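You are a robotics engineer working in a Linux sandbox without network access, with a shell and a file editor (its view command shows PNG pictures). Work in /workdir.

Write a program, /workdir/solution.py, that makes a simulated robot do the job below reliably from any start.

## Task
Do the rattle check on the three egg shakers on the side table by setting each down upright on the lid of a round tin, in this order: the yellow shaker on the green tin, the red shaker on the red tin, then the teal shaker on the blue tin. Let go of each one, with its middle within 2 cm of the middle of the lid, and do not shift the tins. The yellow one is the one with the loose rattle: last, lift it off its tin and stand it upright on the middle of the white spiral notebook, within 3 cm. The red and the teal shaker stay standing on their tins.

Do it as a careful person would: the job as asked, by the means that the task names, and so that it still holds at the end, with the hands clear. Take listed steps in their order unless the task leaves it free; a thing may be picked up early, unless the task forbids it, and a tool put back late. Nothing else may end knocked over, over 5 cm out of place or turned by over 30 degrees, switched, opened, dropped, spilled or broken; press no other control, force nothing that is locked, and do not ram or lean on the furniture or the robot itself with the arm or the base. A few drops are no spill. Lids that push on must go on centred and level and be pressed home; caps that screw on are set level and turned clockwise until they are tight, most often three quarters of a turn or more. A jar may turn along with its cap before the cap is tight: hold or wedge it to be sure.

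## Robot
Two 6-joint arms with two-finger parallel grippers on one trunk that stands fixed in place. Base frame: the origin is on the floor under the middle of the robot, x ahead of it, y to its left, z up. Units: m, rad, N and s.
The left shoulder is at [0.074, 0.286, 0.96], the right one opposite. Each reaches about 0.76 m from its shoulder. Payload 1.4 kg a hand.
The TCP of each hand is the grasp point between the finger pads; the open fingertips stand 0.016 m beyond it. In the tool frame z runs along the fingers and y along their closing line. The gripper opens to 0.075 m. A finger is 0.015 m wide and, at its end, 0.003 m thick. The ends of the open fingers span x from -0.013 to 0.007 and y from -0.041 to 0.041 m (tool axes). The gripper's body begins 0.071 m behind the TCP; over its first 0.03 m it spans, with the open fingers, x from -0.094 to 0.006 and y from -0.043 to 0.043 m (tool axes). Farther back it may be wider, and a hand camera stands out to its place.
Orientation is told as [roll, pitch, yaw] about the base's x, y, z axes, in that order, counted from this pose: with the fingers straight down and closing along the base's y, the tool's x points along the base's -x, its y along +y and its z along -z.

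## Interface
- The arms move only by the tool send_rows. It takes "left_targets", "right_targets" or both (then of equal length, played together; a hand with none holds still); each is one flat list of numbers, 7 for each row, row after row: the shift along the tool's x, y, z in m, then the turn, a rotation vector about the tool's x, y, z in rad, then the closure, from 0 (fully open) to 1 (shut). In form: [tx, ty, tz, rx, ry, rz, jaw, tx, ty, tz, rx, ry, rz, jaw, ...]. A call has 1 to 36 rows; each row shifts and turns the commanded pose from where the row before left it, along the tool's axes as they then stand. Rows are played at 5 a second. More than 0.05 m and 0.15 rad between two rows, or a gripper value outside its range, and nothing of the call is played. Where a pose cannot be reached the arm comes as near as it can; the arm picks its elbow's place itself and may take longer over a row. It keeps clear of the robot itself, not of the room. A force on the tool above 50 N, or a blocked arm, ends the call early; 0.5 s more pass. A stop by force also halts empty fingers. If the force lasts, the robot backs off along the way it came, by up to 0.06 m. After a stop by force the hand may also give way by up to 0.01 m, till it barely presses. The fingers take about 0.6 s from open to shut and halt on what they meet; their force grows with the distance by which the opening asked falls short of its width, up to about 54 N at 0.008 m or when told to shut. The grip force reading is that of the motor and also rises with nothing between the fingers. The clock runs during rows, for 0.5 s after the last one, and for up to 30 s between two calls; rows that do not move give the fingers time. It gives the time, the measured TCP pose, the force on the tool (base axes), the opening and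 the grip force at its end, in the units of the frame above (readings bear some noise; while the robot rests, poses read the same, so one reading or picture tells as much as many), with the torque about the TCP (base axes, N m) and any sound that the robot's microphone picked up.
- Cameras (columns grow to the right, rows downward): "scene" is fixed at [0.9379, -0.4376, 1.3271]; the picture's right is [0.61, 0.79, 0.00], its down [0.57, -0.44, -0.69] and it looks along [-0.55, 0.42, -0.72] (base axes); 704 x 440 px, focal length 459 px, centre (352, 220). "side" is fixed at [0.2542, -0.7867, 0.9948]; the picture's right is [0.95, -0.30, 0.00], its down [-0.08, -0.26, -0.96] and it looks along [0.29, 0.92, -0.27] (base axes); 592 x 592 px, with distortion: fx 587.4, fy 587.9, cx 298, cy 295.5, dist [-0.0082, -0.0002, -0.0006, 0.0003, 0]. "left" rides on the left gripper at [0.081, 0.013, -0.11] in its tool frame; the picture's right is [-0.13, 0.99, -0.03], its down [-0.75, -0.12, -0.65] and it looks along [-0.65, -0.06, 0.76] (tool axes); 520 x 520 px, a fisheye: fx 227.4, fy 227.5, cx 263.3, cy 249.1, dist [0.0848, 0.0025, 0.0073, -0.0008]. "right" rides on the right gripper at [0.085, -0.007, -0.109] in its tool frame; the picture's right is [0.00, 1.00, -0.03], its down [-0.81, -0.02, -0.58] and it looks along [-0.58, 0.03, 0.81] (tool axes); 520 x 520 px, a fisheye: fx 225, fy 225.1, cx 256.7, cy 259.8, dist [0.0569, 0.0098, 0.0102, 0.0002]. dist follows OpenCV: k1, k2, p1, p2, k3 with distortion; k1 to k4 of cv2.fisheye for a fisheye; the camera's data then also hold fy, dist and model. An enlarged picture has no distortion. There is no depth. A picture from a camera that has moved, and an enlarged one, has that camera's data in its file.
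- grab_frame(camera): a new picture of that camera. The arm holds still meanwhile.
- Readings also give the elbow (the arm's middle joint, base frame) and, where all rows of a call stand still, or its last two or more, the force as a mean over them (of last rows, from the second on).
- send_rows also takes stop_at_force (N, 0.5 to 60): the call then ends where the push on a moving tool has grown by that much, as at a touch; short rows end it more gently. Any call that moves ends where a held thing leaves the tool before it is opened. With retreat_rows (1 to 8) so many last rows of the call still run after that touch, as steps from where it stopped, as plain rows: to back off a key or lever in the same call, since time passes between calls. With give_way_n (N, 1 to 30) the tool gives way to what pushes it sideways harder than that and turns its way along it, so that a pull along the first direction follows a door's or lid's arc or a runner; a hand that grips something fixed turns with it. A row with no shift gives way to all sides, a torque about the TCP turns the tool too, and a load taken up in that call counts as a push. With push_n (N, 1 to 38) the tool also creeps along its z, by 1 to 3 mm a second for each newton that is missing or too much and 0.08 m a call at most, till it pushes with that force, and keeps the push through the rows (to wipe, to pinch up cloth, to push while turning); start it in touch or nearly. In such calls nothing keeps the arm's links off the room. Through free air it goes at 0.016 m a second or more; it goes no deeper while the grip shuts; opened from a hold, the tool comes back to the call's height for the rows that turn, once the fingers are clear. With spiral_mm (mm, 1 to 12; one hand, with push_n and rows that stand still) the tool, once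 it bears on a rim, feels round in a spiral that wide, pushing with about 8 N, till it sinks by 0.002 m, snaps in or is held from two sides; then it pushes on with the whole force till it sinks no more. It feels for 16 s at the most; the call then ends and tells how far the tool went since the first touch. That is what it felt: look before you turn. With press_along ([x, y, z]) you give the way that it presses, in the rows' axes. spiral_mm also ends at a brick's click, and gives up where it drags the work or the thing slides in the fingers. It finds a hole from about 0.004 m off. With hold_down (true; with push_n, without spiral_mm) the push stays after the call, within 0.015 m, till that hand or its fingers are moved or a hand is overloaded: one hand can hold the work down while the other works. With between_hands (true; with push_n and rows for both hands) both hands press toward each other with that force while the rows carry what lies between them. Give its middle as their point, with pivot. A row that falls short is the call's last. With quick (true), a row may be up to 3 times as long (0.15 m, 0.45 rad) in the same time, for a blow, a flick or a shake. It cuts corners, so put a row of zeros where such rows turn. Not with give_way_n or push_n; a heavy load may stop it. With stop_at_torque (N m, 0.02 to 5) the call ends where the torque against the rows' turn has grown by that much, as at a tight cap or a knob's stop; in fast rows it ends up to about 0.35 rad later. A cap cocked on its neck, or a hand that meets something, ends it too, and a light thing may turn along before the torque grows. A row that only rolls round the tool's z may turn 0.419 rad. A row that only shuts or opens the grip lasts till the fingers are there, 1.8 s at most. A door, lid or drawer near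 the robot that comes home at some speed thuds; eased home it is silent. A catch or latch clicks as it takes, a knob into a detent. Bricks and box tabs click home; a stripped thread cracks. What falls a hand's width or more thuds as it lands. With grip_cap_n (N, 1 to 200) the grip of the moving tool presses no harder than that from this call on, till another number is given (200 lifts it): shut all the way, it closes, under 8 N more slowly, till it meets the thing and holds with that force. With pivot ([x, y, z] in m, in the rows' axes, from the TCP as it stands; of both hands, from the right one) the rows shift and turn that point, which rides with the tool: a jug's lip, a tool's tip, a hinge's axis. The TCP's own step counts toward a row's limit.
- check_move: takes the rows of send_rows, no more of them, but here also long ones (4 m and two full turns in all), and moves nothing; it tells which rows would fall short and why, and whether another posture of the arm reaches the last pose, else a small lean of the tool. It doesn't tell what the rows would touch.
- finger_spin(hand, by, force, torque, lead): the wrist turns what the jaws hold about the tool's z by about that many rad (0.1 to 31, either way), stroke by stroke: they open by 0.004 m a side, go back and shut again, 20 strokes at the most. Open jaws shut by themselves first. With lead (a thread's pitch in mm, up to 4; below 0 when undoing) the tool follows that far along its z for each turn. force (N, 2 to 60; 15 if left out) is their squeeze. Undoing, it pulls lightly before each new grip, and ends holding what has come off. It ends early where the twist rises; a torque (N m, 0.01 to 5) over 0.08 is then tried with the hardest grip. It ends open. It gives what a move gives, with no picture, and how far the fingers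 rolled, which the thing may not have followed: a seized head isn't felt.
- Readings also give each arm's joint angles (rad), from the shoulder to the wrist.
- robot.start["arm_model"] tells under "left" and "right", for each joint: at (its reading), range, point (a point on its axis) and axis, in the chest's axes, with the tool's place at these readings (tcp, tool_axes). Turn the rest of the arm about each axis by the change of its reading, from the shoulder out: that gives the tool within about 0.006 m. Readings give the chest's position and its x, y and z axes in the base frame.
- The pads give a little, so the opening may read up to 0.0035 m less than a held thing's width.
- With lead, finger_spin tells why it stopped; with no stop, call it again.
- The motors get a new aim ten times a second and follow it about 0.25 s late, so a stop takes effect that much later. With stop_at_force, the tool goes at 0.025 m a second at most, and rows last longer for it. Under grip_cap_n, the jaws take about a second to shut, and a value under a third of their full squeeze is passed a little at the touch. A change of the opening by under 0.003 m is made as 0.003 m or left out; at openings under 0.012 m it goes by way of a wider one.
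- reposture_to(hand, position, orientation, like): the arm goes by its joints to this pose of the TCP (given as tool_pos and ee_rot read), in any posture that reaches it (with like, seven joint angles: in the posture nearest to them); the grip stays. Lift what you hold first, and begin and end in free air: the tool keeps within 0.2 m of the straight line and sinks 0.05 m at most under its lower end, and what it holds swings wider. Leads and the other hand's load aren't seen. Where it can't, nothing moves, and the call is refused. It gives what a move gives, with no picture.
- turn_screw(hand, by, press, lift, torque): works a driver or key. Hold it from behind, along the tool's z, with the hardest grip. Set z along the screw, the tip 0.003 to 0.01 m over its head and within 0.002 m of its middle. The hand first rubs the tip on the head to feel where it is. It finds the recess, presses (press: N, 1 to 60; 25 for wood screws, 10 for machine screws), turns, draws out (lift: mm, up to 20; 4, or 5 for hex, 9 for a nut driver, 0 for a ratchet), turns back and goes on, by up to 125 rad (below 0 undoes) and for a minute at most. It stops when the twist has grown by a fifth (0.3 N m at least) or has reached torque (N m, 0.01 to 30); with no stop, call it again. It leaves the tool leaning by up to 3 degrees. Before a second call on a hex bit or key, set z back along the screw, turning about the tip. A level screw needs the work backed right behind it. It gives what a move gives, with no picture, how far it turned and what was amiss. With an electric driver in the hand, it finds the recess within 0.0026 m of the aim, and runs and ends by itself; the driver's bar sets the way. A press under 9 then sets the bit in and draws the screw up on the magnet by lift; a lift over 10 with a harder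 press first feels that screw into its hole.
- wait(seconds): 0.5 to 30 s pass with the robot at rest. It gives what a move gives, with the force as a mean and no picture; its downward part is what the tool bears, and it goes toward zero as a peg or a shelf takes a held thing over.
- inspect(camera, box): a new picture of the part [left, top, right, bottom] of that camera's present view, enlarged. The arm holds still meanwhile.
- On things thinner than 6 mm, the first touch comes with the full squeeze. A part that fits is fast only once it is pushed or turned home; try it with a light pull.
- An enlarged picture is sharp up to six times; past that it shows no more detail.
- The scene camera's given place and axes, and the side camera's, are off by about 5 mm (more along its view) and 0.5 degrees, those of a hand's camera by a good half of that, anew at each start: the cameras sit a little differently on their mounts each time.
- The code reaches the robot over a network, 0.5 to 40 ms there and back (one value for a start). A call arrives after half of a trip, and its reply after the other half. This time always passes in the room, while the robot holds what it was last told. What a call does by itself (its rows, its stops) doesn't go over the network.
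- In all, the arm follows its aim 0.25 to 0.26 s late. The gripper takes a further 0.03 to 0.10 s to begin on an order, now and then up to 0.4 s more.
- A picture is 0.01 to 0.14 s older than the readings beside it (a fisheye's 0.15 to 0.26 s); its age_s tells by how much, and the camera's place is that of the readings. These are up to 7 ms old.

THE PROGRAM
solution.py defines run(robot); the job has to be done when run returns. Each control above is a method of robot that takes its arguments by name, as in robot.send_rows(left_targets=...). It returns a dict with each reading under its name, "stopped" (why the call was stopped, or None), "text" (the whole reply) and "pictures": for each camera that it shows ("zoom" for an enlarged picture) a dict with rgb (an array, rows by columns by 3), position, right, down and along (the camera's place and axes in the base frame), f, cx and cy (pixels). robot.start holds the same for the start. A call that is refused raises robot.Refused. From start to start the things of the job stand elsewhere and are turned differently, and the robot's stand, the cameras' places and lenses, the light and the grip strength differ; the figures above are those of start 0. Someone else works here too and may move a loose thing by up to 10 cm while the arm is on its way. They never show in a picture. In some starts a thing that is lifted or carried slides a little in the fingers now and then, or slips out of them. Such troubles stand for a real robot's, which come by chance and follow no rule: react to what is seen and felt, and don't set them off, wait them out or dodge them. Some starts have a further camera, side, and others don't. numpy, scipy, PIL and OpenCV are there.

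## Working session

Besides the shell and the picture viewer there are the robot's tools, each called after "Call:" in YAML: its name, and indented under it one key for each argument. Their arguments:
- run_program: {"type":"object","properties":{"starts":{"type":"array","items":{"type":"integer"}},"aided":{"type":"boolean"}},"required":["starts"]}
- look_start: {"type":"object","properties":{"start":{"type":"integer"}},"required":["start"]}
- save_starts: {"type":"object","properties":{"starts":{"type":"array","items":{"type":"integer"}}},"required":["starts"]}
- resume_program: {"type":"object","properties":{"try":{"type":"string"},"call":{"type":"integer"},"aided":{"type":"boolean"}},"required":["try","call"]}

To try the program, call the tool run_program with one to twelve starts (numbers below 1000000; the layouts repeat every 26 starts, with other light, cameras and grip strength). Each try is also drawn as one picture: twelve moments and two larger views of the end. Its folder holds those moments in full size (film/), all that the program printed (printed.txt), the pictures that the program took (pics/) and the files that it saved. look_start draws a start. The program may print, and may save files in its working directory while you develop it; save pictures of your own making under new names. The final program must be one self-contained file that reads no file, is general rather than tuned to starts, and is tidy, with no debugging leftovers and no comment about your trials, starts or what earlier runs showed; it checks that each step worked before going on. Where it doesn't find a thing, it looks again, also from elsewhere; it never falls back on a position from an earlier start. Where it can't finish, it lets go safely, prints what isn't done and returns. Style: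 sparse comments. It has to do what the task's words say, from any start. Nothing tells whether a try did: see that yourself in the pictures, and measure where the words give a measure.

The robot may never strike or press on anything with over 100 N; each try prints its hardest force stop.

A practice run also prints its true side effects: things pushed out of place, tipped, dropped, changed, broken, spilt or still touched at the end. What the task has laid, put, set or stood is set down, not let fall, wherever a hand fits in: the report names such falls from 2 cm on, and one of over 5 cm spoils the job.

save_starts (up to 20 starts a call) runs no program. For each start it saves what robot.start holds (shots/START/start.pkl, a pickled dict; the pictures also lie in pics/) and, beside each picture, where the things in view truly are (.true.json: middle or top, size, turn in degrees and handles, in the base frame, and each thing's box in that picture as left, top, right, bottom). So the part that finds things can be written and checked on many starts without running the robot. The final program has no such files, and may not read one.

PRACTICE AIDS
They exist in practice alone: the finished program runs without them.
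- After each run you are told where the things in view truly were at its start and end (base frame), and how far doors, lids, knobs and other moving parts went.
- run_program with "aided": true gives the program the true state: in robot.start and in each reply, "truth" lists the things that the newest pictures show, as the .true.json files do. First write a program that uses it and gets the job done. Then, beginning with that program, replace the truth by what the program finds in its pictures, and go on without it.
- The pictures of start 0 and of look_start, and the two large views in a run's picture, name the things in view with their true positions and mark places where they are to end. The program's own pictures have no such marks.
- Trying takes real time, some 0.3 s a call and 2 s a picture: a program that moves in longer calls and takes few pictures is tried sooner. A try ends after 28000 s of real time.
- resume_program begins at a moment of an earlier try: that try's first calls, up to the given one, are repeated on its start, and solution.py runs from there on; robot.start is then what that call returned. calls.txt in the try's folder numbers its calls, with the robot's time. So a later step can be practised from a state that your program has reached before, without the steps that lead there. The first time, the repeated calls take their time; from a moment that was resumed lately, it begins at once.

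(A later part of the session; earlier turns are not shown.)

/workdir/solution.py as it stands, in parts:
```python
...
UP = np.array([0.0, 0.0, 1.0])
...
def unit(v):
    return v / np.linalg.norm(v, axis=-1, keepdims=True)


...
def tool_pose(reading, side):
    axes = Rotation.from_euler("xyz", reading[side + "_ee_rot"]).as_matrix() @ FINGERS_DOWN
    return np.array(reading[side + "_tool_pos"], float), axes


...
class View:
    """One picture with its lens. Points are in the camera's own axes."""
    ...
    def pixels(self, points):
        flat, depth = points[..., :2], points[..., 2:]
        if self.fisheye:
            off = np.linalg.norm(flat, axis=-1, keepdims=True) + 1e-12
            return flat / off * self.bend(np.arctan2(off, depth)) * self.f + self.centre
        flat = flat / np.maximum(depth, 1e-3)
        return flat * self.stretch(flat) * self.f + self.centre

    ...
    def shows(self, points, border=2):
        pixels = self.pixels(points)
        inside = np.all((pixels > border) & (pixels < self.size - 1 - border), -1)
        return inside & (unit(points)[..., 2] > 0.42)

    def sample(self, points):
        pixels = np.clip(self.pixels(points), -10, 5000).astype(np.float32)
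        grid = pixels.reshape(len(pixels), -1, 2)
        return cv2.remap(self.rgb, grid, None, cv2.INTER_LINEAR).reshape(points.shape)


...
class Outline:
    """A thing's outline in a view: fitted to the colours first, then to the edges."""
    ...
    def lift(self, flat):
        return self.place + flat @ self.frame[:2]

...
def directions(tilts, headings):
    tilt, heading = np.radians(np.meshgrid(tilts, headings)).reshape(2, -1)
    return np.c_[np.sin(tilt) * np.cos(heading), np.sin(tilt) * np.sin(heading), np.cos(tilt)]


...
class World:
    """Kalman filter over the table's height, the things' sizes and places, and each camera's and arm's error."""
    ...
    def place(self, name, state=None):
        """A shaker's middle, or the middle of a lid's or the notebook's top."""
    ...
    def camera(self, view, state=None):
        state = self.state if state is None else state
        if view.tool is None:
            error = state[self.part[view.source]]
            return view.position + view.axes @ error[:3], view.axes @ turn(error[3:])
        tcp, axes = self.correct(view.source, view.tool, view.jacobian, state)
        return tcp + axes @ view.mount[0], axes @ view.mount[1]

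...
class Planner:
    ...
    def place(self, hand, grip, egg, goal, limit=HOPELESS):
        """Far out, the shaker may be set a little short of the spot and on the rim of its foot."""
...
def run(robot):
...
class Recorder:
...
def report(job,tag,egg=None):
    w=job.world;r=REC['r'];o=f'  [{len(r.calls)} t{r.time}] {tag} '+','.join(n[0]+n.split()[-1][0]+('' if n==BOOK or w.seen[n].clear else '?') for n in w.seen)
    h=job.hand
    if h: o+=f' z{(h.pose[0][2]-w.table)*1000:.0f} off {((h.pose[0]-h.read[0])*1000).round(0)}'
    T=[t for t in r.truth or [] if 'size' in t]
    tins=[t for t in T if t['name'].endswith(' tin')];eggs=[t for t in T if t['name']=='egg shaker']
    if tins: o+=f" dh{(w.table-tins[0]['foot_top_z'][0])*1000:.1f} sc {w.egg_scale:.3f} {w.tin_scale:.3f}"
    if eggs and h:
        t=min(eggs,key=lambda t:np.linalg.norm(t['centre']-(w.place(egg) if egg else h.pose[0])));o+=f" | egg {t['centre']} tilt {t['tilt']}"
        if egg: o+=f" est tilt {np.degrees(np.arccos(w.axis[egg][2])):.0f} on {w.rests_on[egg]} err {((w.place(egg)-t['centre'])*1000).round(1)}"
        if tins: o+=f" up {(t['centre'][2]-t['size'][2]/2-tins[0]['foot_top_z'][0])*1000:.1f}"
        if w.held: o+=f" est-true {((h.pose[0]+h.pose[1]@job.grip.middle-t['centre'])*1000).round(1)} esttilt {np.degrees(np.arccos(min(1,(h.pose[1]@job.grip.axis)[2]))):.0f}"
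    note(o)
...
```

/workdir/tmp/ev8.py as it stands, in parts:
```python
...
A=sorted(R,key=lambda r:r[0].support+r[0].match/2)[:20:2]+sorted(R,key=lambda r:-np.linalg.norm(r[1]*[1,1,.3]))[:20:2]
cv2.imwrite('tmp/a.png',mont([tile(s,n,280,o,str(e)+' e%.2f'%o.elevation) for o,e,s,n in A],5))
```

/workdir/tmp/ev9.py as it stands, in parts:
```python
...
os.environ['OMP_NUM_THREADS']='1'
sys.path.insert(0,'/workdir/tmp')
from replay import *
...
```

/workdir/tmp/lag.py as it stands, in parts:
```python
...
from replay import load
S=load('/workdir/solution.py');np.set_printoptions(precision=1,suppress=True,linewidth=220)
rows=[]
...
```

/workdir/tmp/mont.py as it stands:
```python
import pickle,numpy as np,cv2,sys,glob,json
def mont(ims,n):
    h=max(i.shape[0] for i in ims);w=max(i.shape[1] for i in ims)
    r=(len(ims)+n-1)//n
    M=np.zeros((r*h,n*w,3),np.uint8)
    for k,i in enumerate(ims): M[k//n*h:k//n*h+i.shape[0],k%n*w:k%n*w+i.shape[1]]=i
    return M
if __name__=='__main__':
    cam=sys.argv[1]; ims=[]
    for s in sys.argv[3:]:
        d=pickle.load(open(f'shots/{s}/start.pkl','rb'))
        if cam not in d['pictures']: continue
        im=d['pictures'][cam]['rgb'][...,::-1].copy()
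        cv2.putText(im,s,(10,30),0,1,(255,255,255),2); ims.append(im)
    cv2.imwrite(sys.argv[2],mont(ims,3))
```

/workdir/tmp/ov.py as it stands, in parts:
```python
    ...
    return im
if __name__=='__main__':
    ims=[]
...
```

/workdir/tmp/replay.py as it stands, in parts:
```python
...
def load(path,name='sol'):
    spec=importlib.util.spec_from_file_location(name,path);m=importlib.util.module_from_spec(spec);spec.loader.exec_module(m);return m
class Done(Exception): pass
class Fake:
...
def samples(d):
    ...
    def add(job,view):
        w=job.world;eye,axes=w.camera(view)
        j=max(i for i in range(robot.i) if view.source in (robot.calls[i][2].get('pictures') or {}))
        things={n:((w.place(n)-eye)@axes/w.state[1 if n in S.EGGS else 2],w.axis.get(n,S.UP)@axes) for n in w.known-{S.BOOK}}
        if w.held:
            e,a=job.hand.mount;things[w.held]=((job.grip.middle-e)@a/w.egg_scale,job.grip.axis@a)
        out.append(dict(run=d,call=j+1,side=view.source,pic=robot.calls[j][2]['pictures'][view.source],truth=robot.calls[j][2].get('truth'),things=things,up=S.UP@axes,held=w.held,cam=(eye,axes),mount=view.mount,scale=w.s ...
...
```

View /workdir/runs/012_start24/film.png

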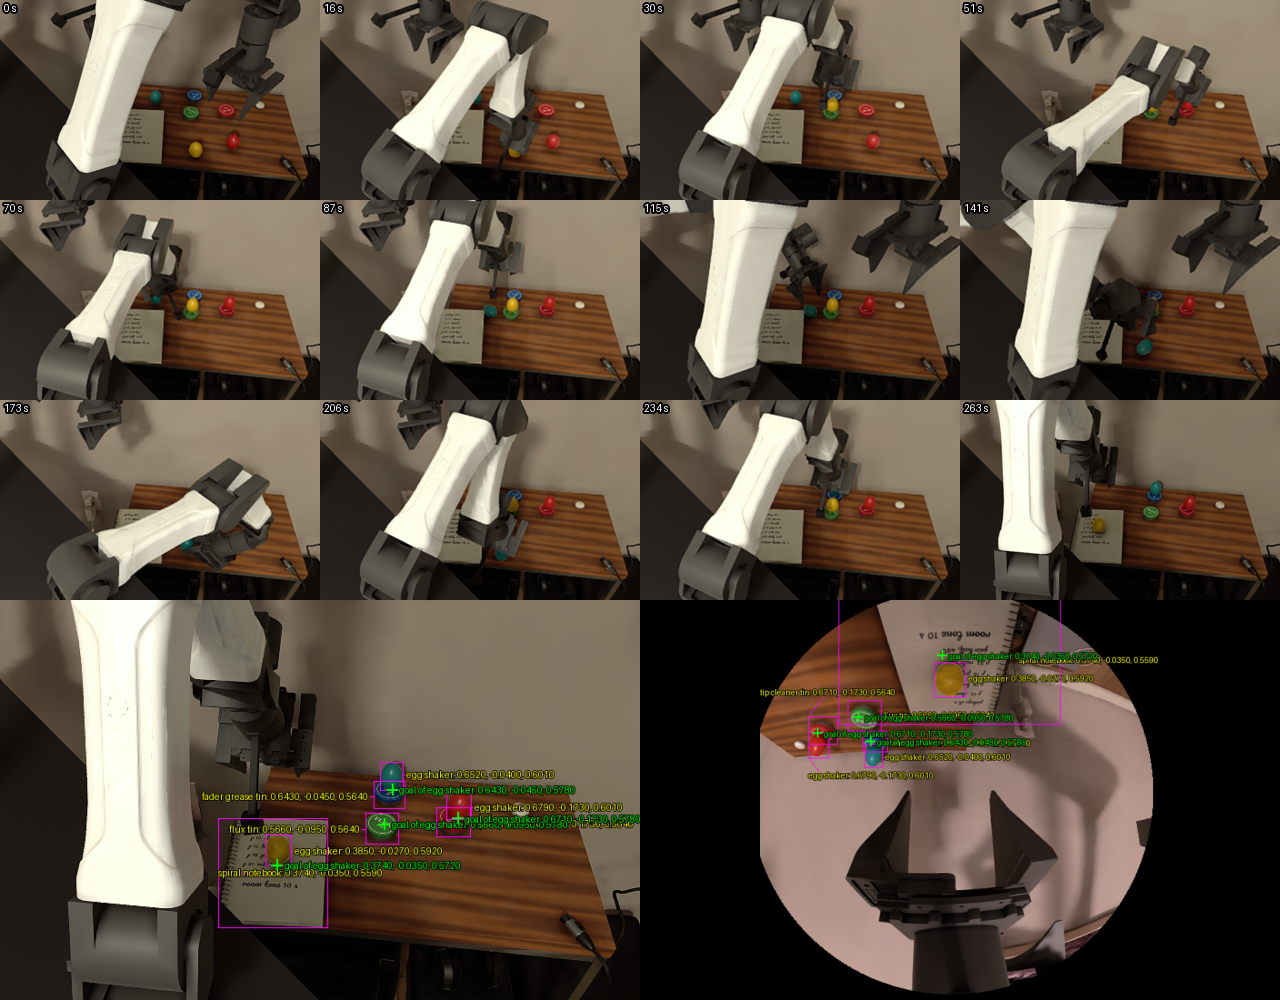

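```bash
cd /workdir && cat > tmp/handov.py <<'E'
import sys,cv2,pickle,numpy as np
sys.path.insert(0,'/workdir/tmp')
from replay import *
from mont import mont
S=load('/workdir/solution.py','cur')
import glob
res=[]
for f in sorted(glob.glob('shots/*/start.pkl')):
    s=pickle.load(open(f,'rb'))
    for cam in S.FIXED_CAMERAS+S.SIDES:
        if cam not in s['pictures']: continue
        v=S.View(s['pictures'][cam],cam)
        for side in S.SIDES:
            if side==cam: continue
            p,R=S.tool_pose(s,side);c=p+R@[-0.03,0,-0.06]
            loc=(c-v.position)@v.axes
            if not v.shows(loc,60): continue
            al=abs(S.unit(c-v.position)@R[:,1])
            res.append((al**8*v.f[0]/np.linalg.norm(loc),f,cam,side))
res.sort(reverse=True);ims=[]
for sc,f,cam,side in res[:6]:
    s=pickle.load(open(f,'rb'));v=S.View(s['pictures'][cam],cam);p,R=S.tool_pose(s,side)
    near=np.sign((v.position-p)@R[:,1])
    x,z=np.meshgrid(np.arange(-0.14,0.12,0.0005),np.arange(-0.2,0.04,0.0005))
    pts=p+np.dstack([x,0*x+near*0.04,z])@R.T
    im=np.clip(255*(v.sample((pts-v.position)@v.axes)/255)**0.6,0,255).astype(np.uint8)[...,::-1].copy()
    for b in np.r_[S.FINGER_BALLS,S.BODY_BALLS]: cv2.circle(im,(int((b[0]+0.14)*2000),int((b[2]+0.2)*2000)),int(b[3]*2000),(0,255,0),1)
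    cv2.putText(im,f'{f} {cam} {side}',(5,15),0,0.5,(0,255,255),1);ims.append(im)
cv2.imwrite('tmp/a.png',mont(ims,3))
E
python3 tmp/handov.py
```

```text
(no output)
```

View /workdir/tmp/a.png

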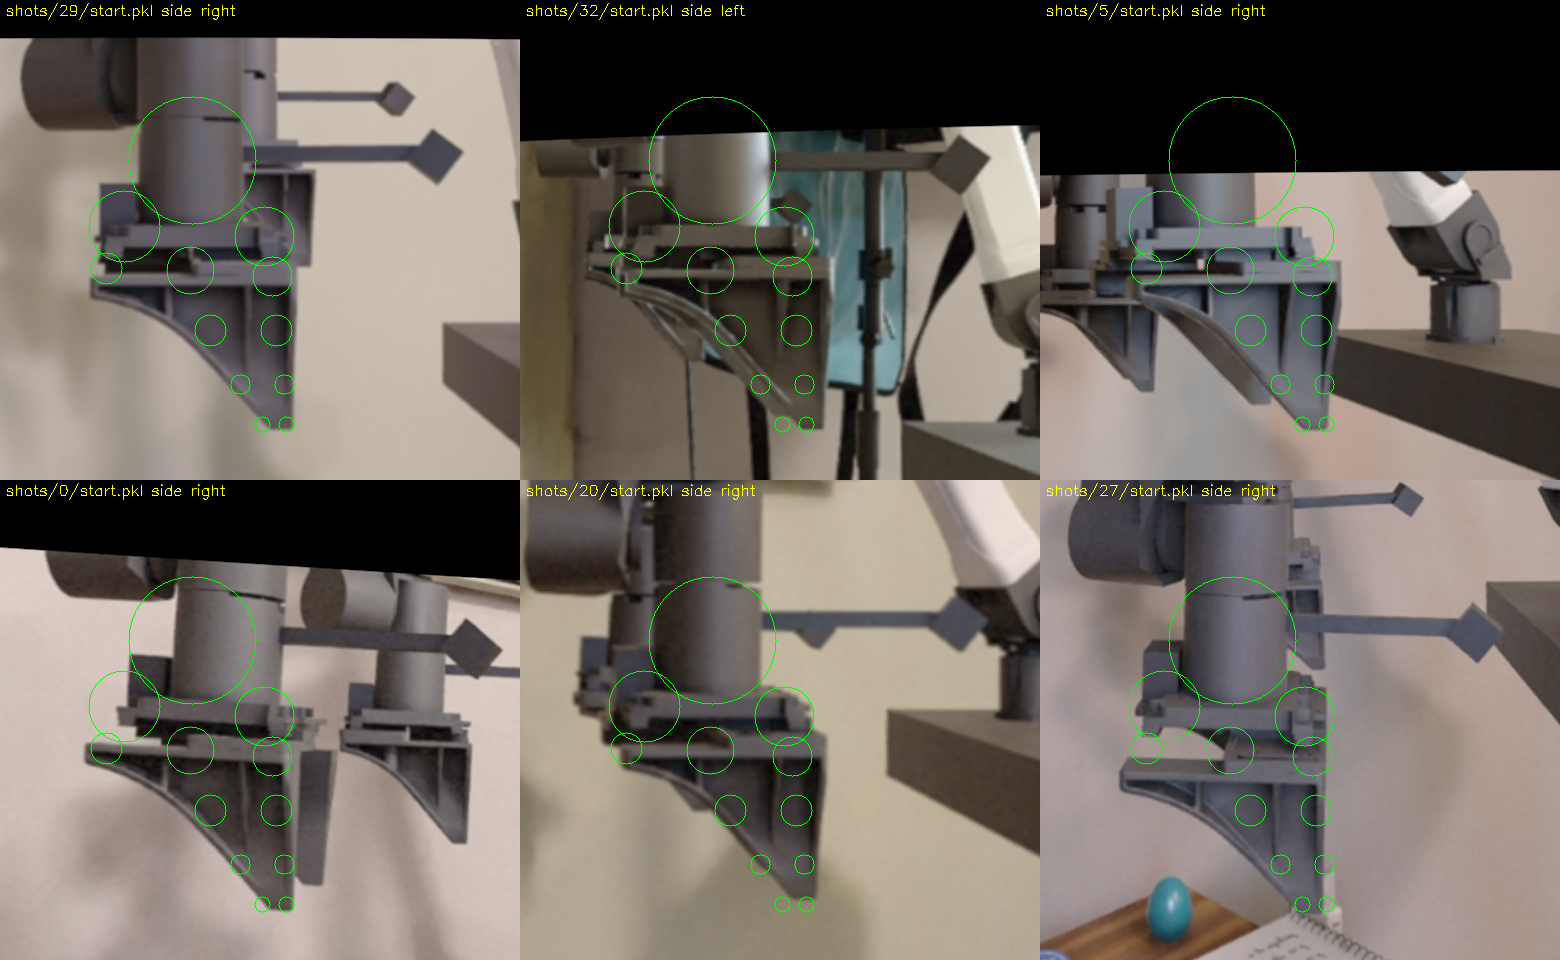

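```bash
cd /workdir && cat > tmp/held.py <<'E'
import sys,glob,re,numpy as np
for pat in sys.argv[1:]:
  for f in sorted(glob.glob(f'runs/{pat}*/notes.txt')):
    o=f[5:-10].ljust(13)
    for seg in open(f).read().split('PLAN')[1:]:
        H=[(np.array(m[2].split(),float),float(m[0]),float(m[3])) for m in re.findall(r'held ([\d.]+) ([-\d.]+).*?\[(.*?)\] ([\d.]+)',seg)]
        T=[int(t) for t in re.findall(r'tilt (\d+) up [-\d.]+ est-true',seg)]
        if not H: continue
        a=H[0][0];b=H[-1][0]
        o+=f"| {seg[1]} ({a[0]:4.1f},{a[2]:4.1f}) d({b[0]-a[0]:4.1f},{b[2]-a[2]:4.1f}) t{max(T or [0]):<2d}{'DROP' if 'left the tool' in seg else '    '}"
    print(o)
E
python3 tmp/held.py 008 009 01
```

```text
008_start1   | y (-0.2,-3.1) d(-0.1, 0.1) t1     | r ( 0.1,-2.6) d(-0.6, 0.6) t1     | t (-1.4,-0.4) d(-0.4, 0.6) t1     | y ( 1.7,-2.9) d(-1.8, 1.5) t1     
008_start2   | y ( 1.2,-0.6) d( 0.1,-0.4) t1     | r (-1.4,-1.4) d(-0.5, 0.3) t1     | t ( 0.1,-1.0) d( 0.3,-0.2) t1     | y ( 1.0,-1.8) d(-0.3, 0.0) t1     
008_start3   | y ( 0.8, 0.1) d( 0.3,-0.5) t1     | r (-1.7,-1.7) d( 0.1,-0.2) t1     | t (-2.7,-0.8) d( 1.1,-0.9) t1     | y (-3.4,-1.7) d( 0.6, 0.1) t2     
008_start4   | y ( 0.1,-2.6) d( 0.4,-0.1) t1     | r ( 2.2,-3.6) d(-0.2, 0.3) t0     | t (-3.9, 1.2) d(-0.2, 0.2) t3     | y (-6.7,-3.8) d(-2.0, 1.2) t0     
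008_start5   | y ( 2.1,-2.2) d( 0.3,-0.2) t1     | r (-4.9,-1.1) d(-0.2, 0.1) t1     | t ( 0.2,-0.8) d(-0.3, 0.2) t1     | y (-1.1,-0.8) d(-0.3, 0.0) t1     
008_start6   | y (-1.4,-0.9) d( 0.7,-0.6) t1     | r ( 0.1,-3.0) d( 0.4,-0.3) t3     | t (-4.5,-1.9) d(-0.2, 0.1) t2     | y (-2.3,-0.8) d(-2.8, 1.7) t2     
008_start7   | y (-1.6,-2.8) d(-0.6, 1.8) t0     | r ( 0.3,-1.3) d( 0.3,-0.3) t1     | t (-0.2,-1.0) d( 0.7,-0.2) t3     | y (-0.0,-2.0) d(-2.2, 1.7) t1     
008_start8   | y (-4.2, 0.6) d( 1.9,-2.2) t2     | r (-0.7,-2.3) d( 0.6,-0.9) t5     
009_start10  | y ( 3.1,-1.6) d(-0.2, 0.5) t1     | r ( 1.5,-1.6) d(-0.9, 0.7) t1     | t ( 0.3, 1.8) d(10.0, 2.6) t6     | y (-5.2,-1.2) d(-1.5, 1.0) t1     
009_start11  | y ( 1.4,-1.3) d( 0.3,-0.5) t2     
009_start12  | y ( 1.8,-3.1) d( 1.0,-1.5) t4     | r (-3.3, 3.9) d(-0.3, 0.3) t10    
009_start13  | y (-0.3,-3.0) d( 0.6, 0.1) t1     | r (-1.8,-2.3) d( 1.3,-1.9) t3     | t (-2.8,-1.5) d(-1.4, 1.1) t1     | y ( 2.4,-2.5) d(-2.3, 1.8) t2     
009_start14  | y ( 2.1,-2.0) d( 0.0, 0.3) t1     | r (-3.2,-0.7) d( 0.5,-0.9) t2     | t (-5.2, 2.0) d(-0.3, 0.8) t2     | y ( 0.7,-1.2) d(-1.5, 1.4) t1     
009_start15  | y (-2.4,-0.3) d( 0.4,-0.4) t1     | r (-1.0,-1.7) d( 0.1, 0.1) t2     | t ( 1.6, 4.6) d( 0.5,-0.7) t8     | y (-0.5,-0.0) d(-1.0, 0.8) t1     
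009_start16  | y ( 1.3,-2.5) d( 0.0, 0.4) t1     | r (-1.1,-0.7) d(-0.1, 0.2) t1     | t (-2.1,-1.0) d( 4.2,-2.0) t1     | y ( 0.5, 0.2) d(-0.5, 0.3) t1     
009_start17  | y ( 0.1,-1.0) d( 0.4,-0.2) t1     | r (-4.0, 2.5) d(-0.9, 2.8) t5     | t (-1.4,-1.6) d( 0.2,-0.4) t4     | y (-5.3,-0.8) d(-1.4, 0.7) t1     
009_start18  | y (-0.8,-1.5) d(-0.6, 1.9) t2     | r ( 1.3,-2.5) d(-0.8, 1.4) t1     | t ( 0.7,-2.4) d(-0.3, 0.2) t2     | y (-1.3,-0.5) d(-1.0, 0.8) t1     
009_start19  | y ( 1.5,-3.4) d( 0.2, 0.0) t2     | r ( 1.3, 5.0) d(-0.6, 0.7) t6     | t (-3.1,-0.3) d( 0.8,-0.2) t1     | y (-3.3,-0.9) d(-1.7, 1.1) t1     
009_start20  | y ( 0.2,-2.4) d(-0.4, 0.5) t1     | r ( 1.0,-1.6) d(-1.1, 0.8) t1     | t (-4.7,-3.5) d( 0.2,-0.1) t3     | y (-0.5,-0.8) d(-0.2, 0.0) t2     
009_start8   | y (-3.5,-1.8) d( 0.2,-0.4) t1     | r ( 1.0,-2.1) d( 0.8,-1.0) t6     | t (-0.3, 4.4) d( 0.1, 0.0) t4     | y (-0.2,-1.5) d(-1.0, 1.4) t1     
012_start11  | y ( 0.1,-3.0) d(-0.1, 0.3) t1     | r ( 0.5,-2.1) d( 0.7,-0.2) t2     | t ( 1.6, 0.0) d( 0.0, 0.1) t2     | y (-0.3,-0.6) d(-0.8, 0.4) t1     
012_start12  | y (-4.5,-0.3) d( 0.9,-0.5) t1     | r ( 2.5, 3.9) d(-0.2, 0.6) t7     | t (-3.9,-1.4) d(-0.2, 0.1) t2     | y (-5.5,-4.1) d(-1.7, 2.8) t4     | y (-1.3,-2.6) d(-1.7, 2.5) t3     
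012_start21  | y (-1.8,-0.7) d( 0.5,-0.5) t0     | r ( 1.0,-3.0) d(-0.6, 0.2) t1     | t (-1.6,-0.9) d(-0.7, 0.3) t0     | y (-4.0,-2.2) d(-1.0, 2.7) t4     
012_start22  | y (-0.9, 0.1) d( 0.3, 0.3) t1     | r ( 1.0,-1.4) d(-0.1, 0.3) t1     | t ( 0.0, 3.9) d( 0.2, 0.2) t4     | y (-2.0,-0.7) d(-1.6, 1.2) t2     
012_start23  | y (-2.3,-1.2) d(-0.4, 0.2) t3     | r ( 0.6, 6.6) d( 0.6,-0.2) t7     | t ( 0.6, 4.6) d(-0.2, 0.5) t7     | y (-5.6,-4.5) d(-2.0, 1.2) t1     
012_start24  | y ( 1.1,-1.3) d(-0.1, 0.7) t1     | r ( 0.5,-0.5) d(-0.1,-0.1) t2     | t ( 1.7,-2.3) d( 0.0, 0.0) t0 DROP| t ( 5.3,-2.9) d(-2.2, 5.9) t104    | t ( 3.0, 5.6) d( 3.9,-5.5) t99    | t (-2.9,-1.1) d( 0.9,-0.7) t2     | y (-1.5,-2.2) d(-0.5, 0.5) t2     
012_start25  | y (-1.5,-1.6) d( 0.8,-0.5) t1     | r ( 1.0,-1.8) d( 0.4,-0.2) t1     | t (-1.6, 0.2) d( 0.0, 0.0) t0 DROP
```

```bash
cd /workdir && cat > tmp/att.py <<'E'
"""collects the views of each observe_attitude call"""
import sys,pickle,os,io,contextlib,numpy as np
sys.path.insert(0,'/workdir/tmp')
from replay import *
def att_samples(d,most=99):
    f=d+'/att.pkl'
    if os.path.exists(f): return pickle.load(open(f,'rb'))
    S=load(d+'/solution.py');S.NOSIDE=False;S.DROP=0;S.Recorder.close=lambda s:None
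    robot=Fake(d);out=[]
    i0=S.View.__init__
    def init(self,p,source=None): i0(self,p,source);self.pic=p
    S.View.__init__=init
    a0=S.World.observe_attitude
    def att(w,views,egg):
        r=a0(w,views,egg)
        T=[t for i in range(robot.i) for t in robot.calls[i][2].get('truth') or [] if t['name']=='egg shaker' and i>=robot.i-3]
        out.append(dict(run=d,call=robot.i,egg=egg,views=[(v.source,v.pic,w.camera(v)) for v in views],place=w.place(egg),axis=w.axis[egg],scale=w.egg_scale,truth=min(T,key=lambda t:np.linalg.norm(t['centre']-w.place(egg))) if T else None))
        if len(out)>=most: raise Done()
        return r
    S.World.observe_attitude=att
    try:
        with contextlib.redirect_stdout(io.StringIO()): S.run(robot)
    except Done: print('ended',d,robot.i)
    pickle.dump(out,open(f,'wb'));return out
if __name__=='__main__':
    import cv2
    from mont import mont
    S=load('/workdir/solution.py','cur');ims=[]
    for s in att_samples('runs/012_start25',2)+att_samples('runs/012_start24',4)[1:]:
        for src,pic,(eye,axes) in s['views']:
            v=S.View(pic,src);seed=(s['place']-eye)@axes/s['scale']
            tilts=range(3,180,8);heads=range(0,360,10)
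            O=[S.Outline(v,s['egg'],seed,S.UP@axes,a@axes) for a in S.directions(tilts,heads)]
            F=np.array([o.support for o in O]).reshape(len(heads),len(tilts)).T
            im=cv2.applyColorMap(cv2.resize((F*255).astype(np.uint8),(360,230),interpolation=cv2.INTER_NEAREST),cv2.COLORMAP_JET)
            cv2.line(im,(0,125),(8,125),(255,255,255))
            cv2.putText(im,f"{s['run'][-2:]}:{s['call']} {src} max {F.max():.2f} @99: {F[12].max():.2f}",(3,12),0,0.45,(255,255,255),1)
            o=O[np.argmax(F[12])*len(tilts)+12]
            px=v.pixels(o.lift(o.points));c=px.mean(0);k=115/(np.ptp(px,axis=0).max()*0.8);M=np.array([[k,0,115-k*c[0]],[0,k,115-k*c[1]]])
            t=cv2.warpAffine(np.ascontiguousarray(pic['rgb'][...,::-1]),M,(230,230),flags=cv2.INTER_CUBIC)
            for p in px: cv2.circle(t,tuple(np.rint(M@np.r_[p,1]).astype(int).tolist()),0,(255,255,255),-1)
            ims.append(np.hstack([t,im]))
    cv2.imwrite('tmp/a.png',mont(ims,2))
E
time python3 tmp/att.py
```

```text
ended runs/012_start25 76
ended runs/012_start24 137
real	3m51.129s
user	6m48.521s
sys	0m1.129s
```

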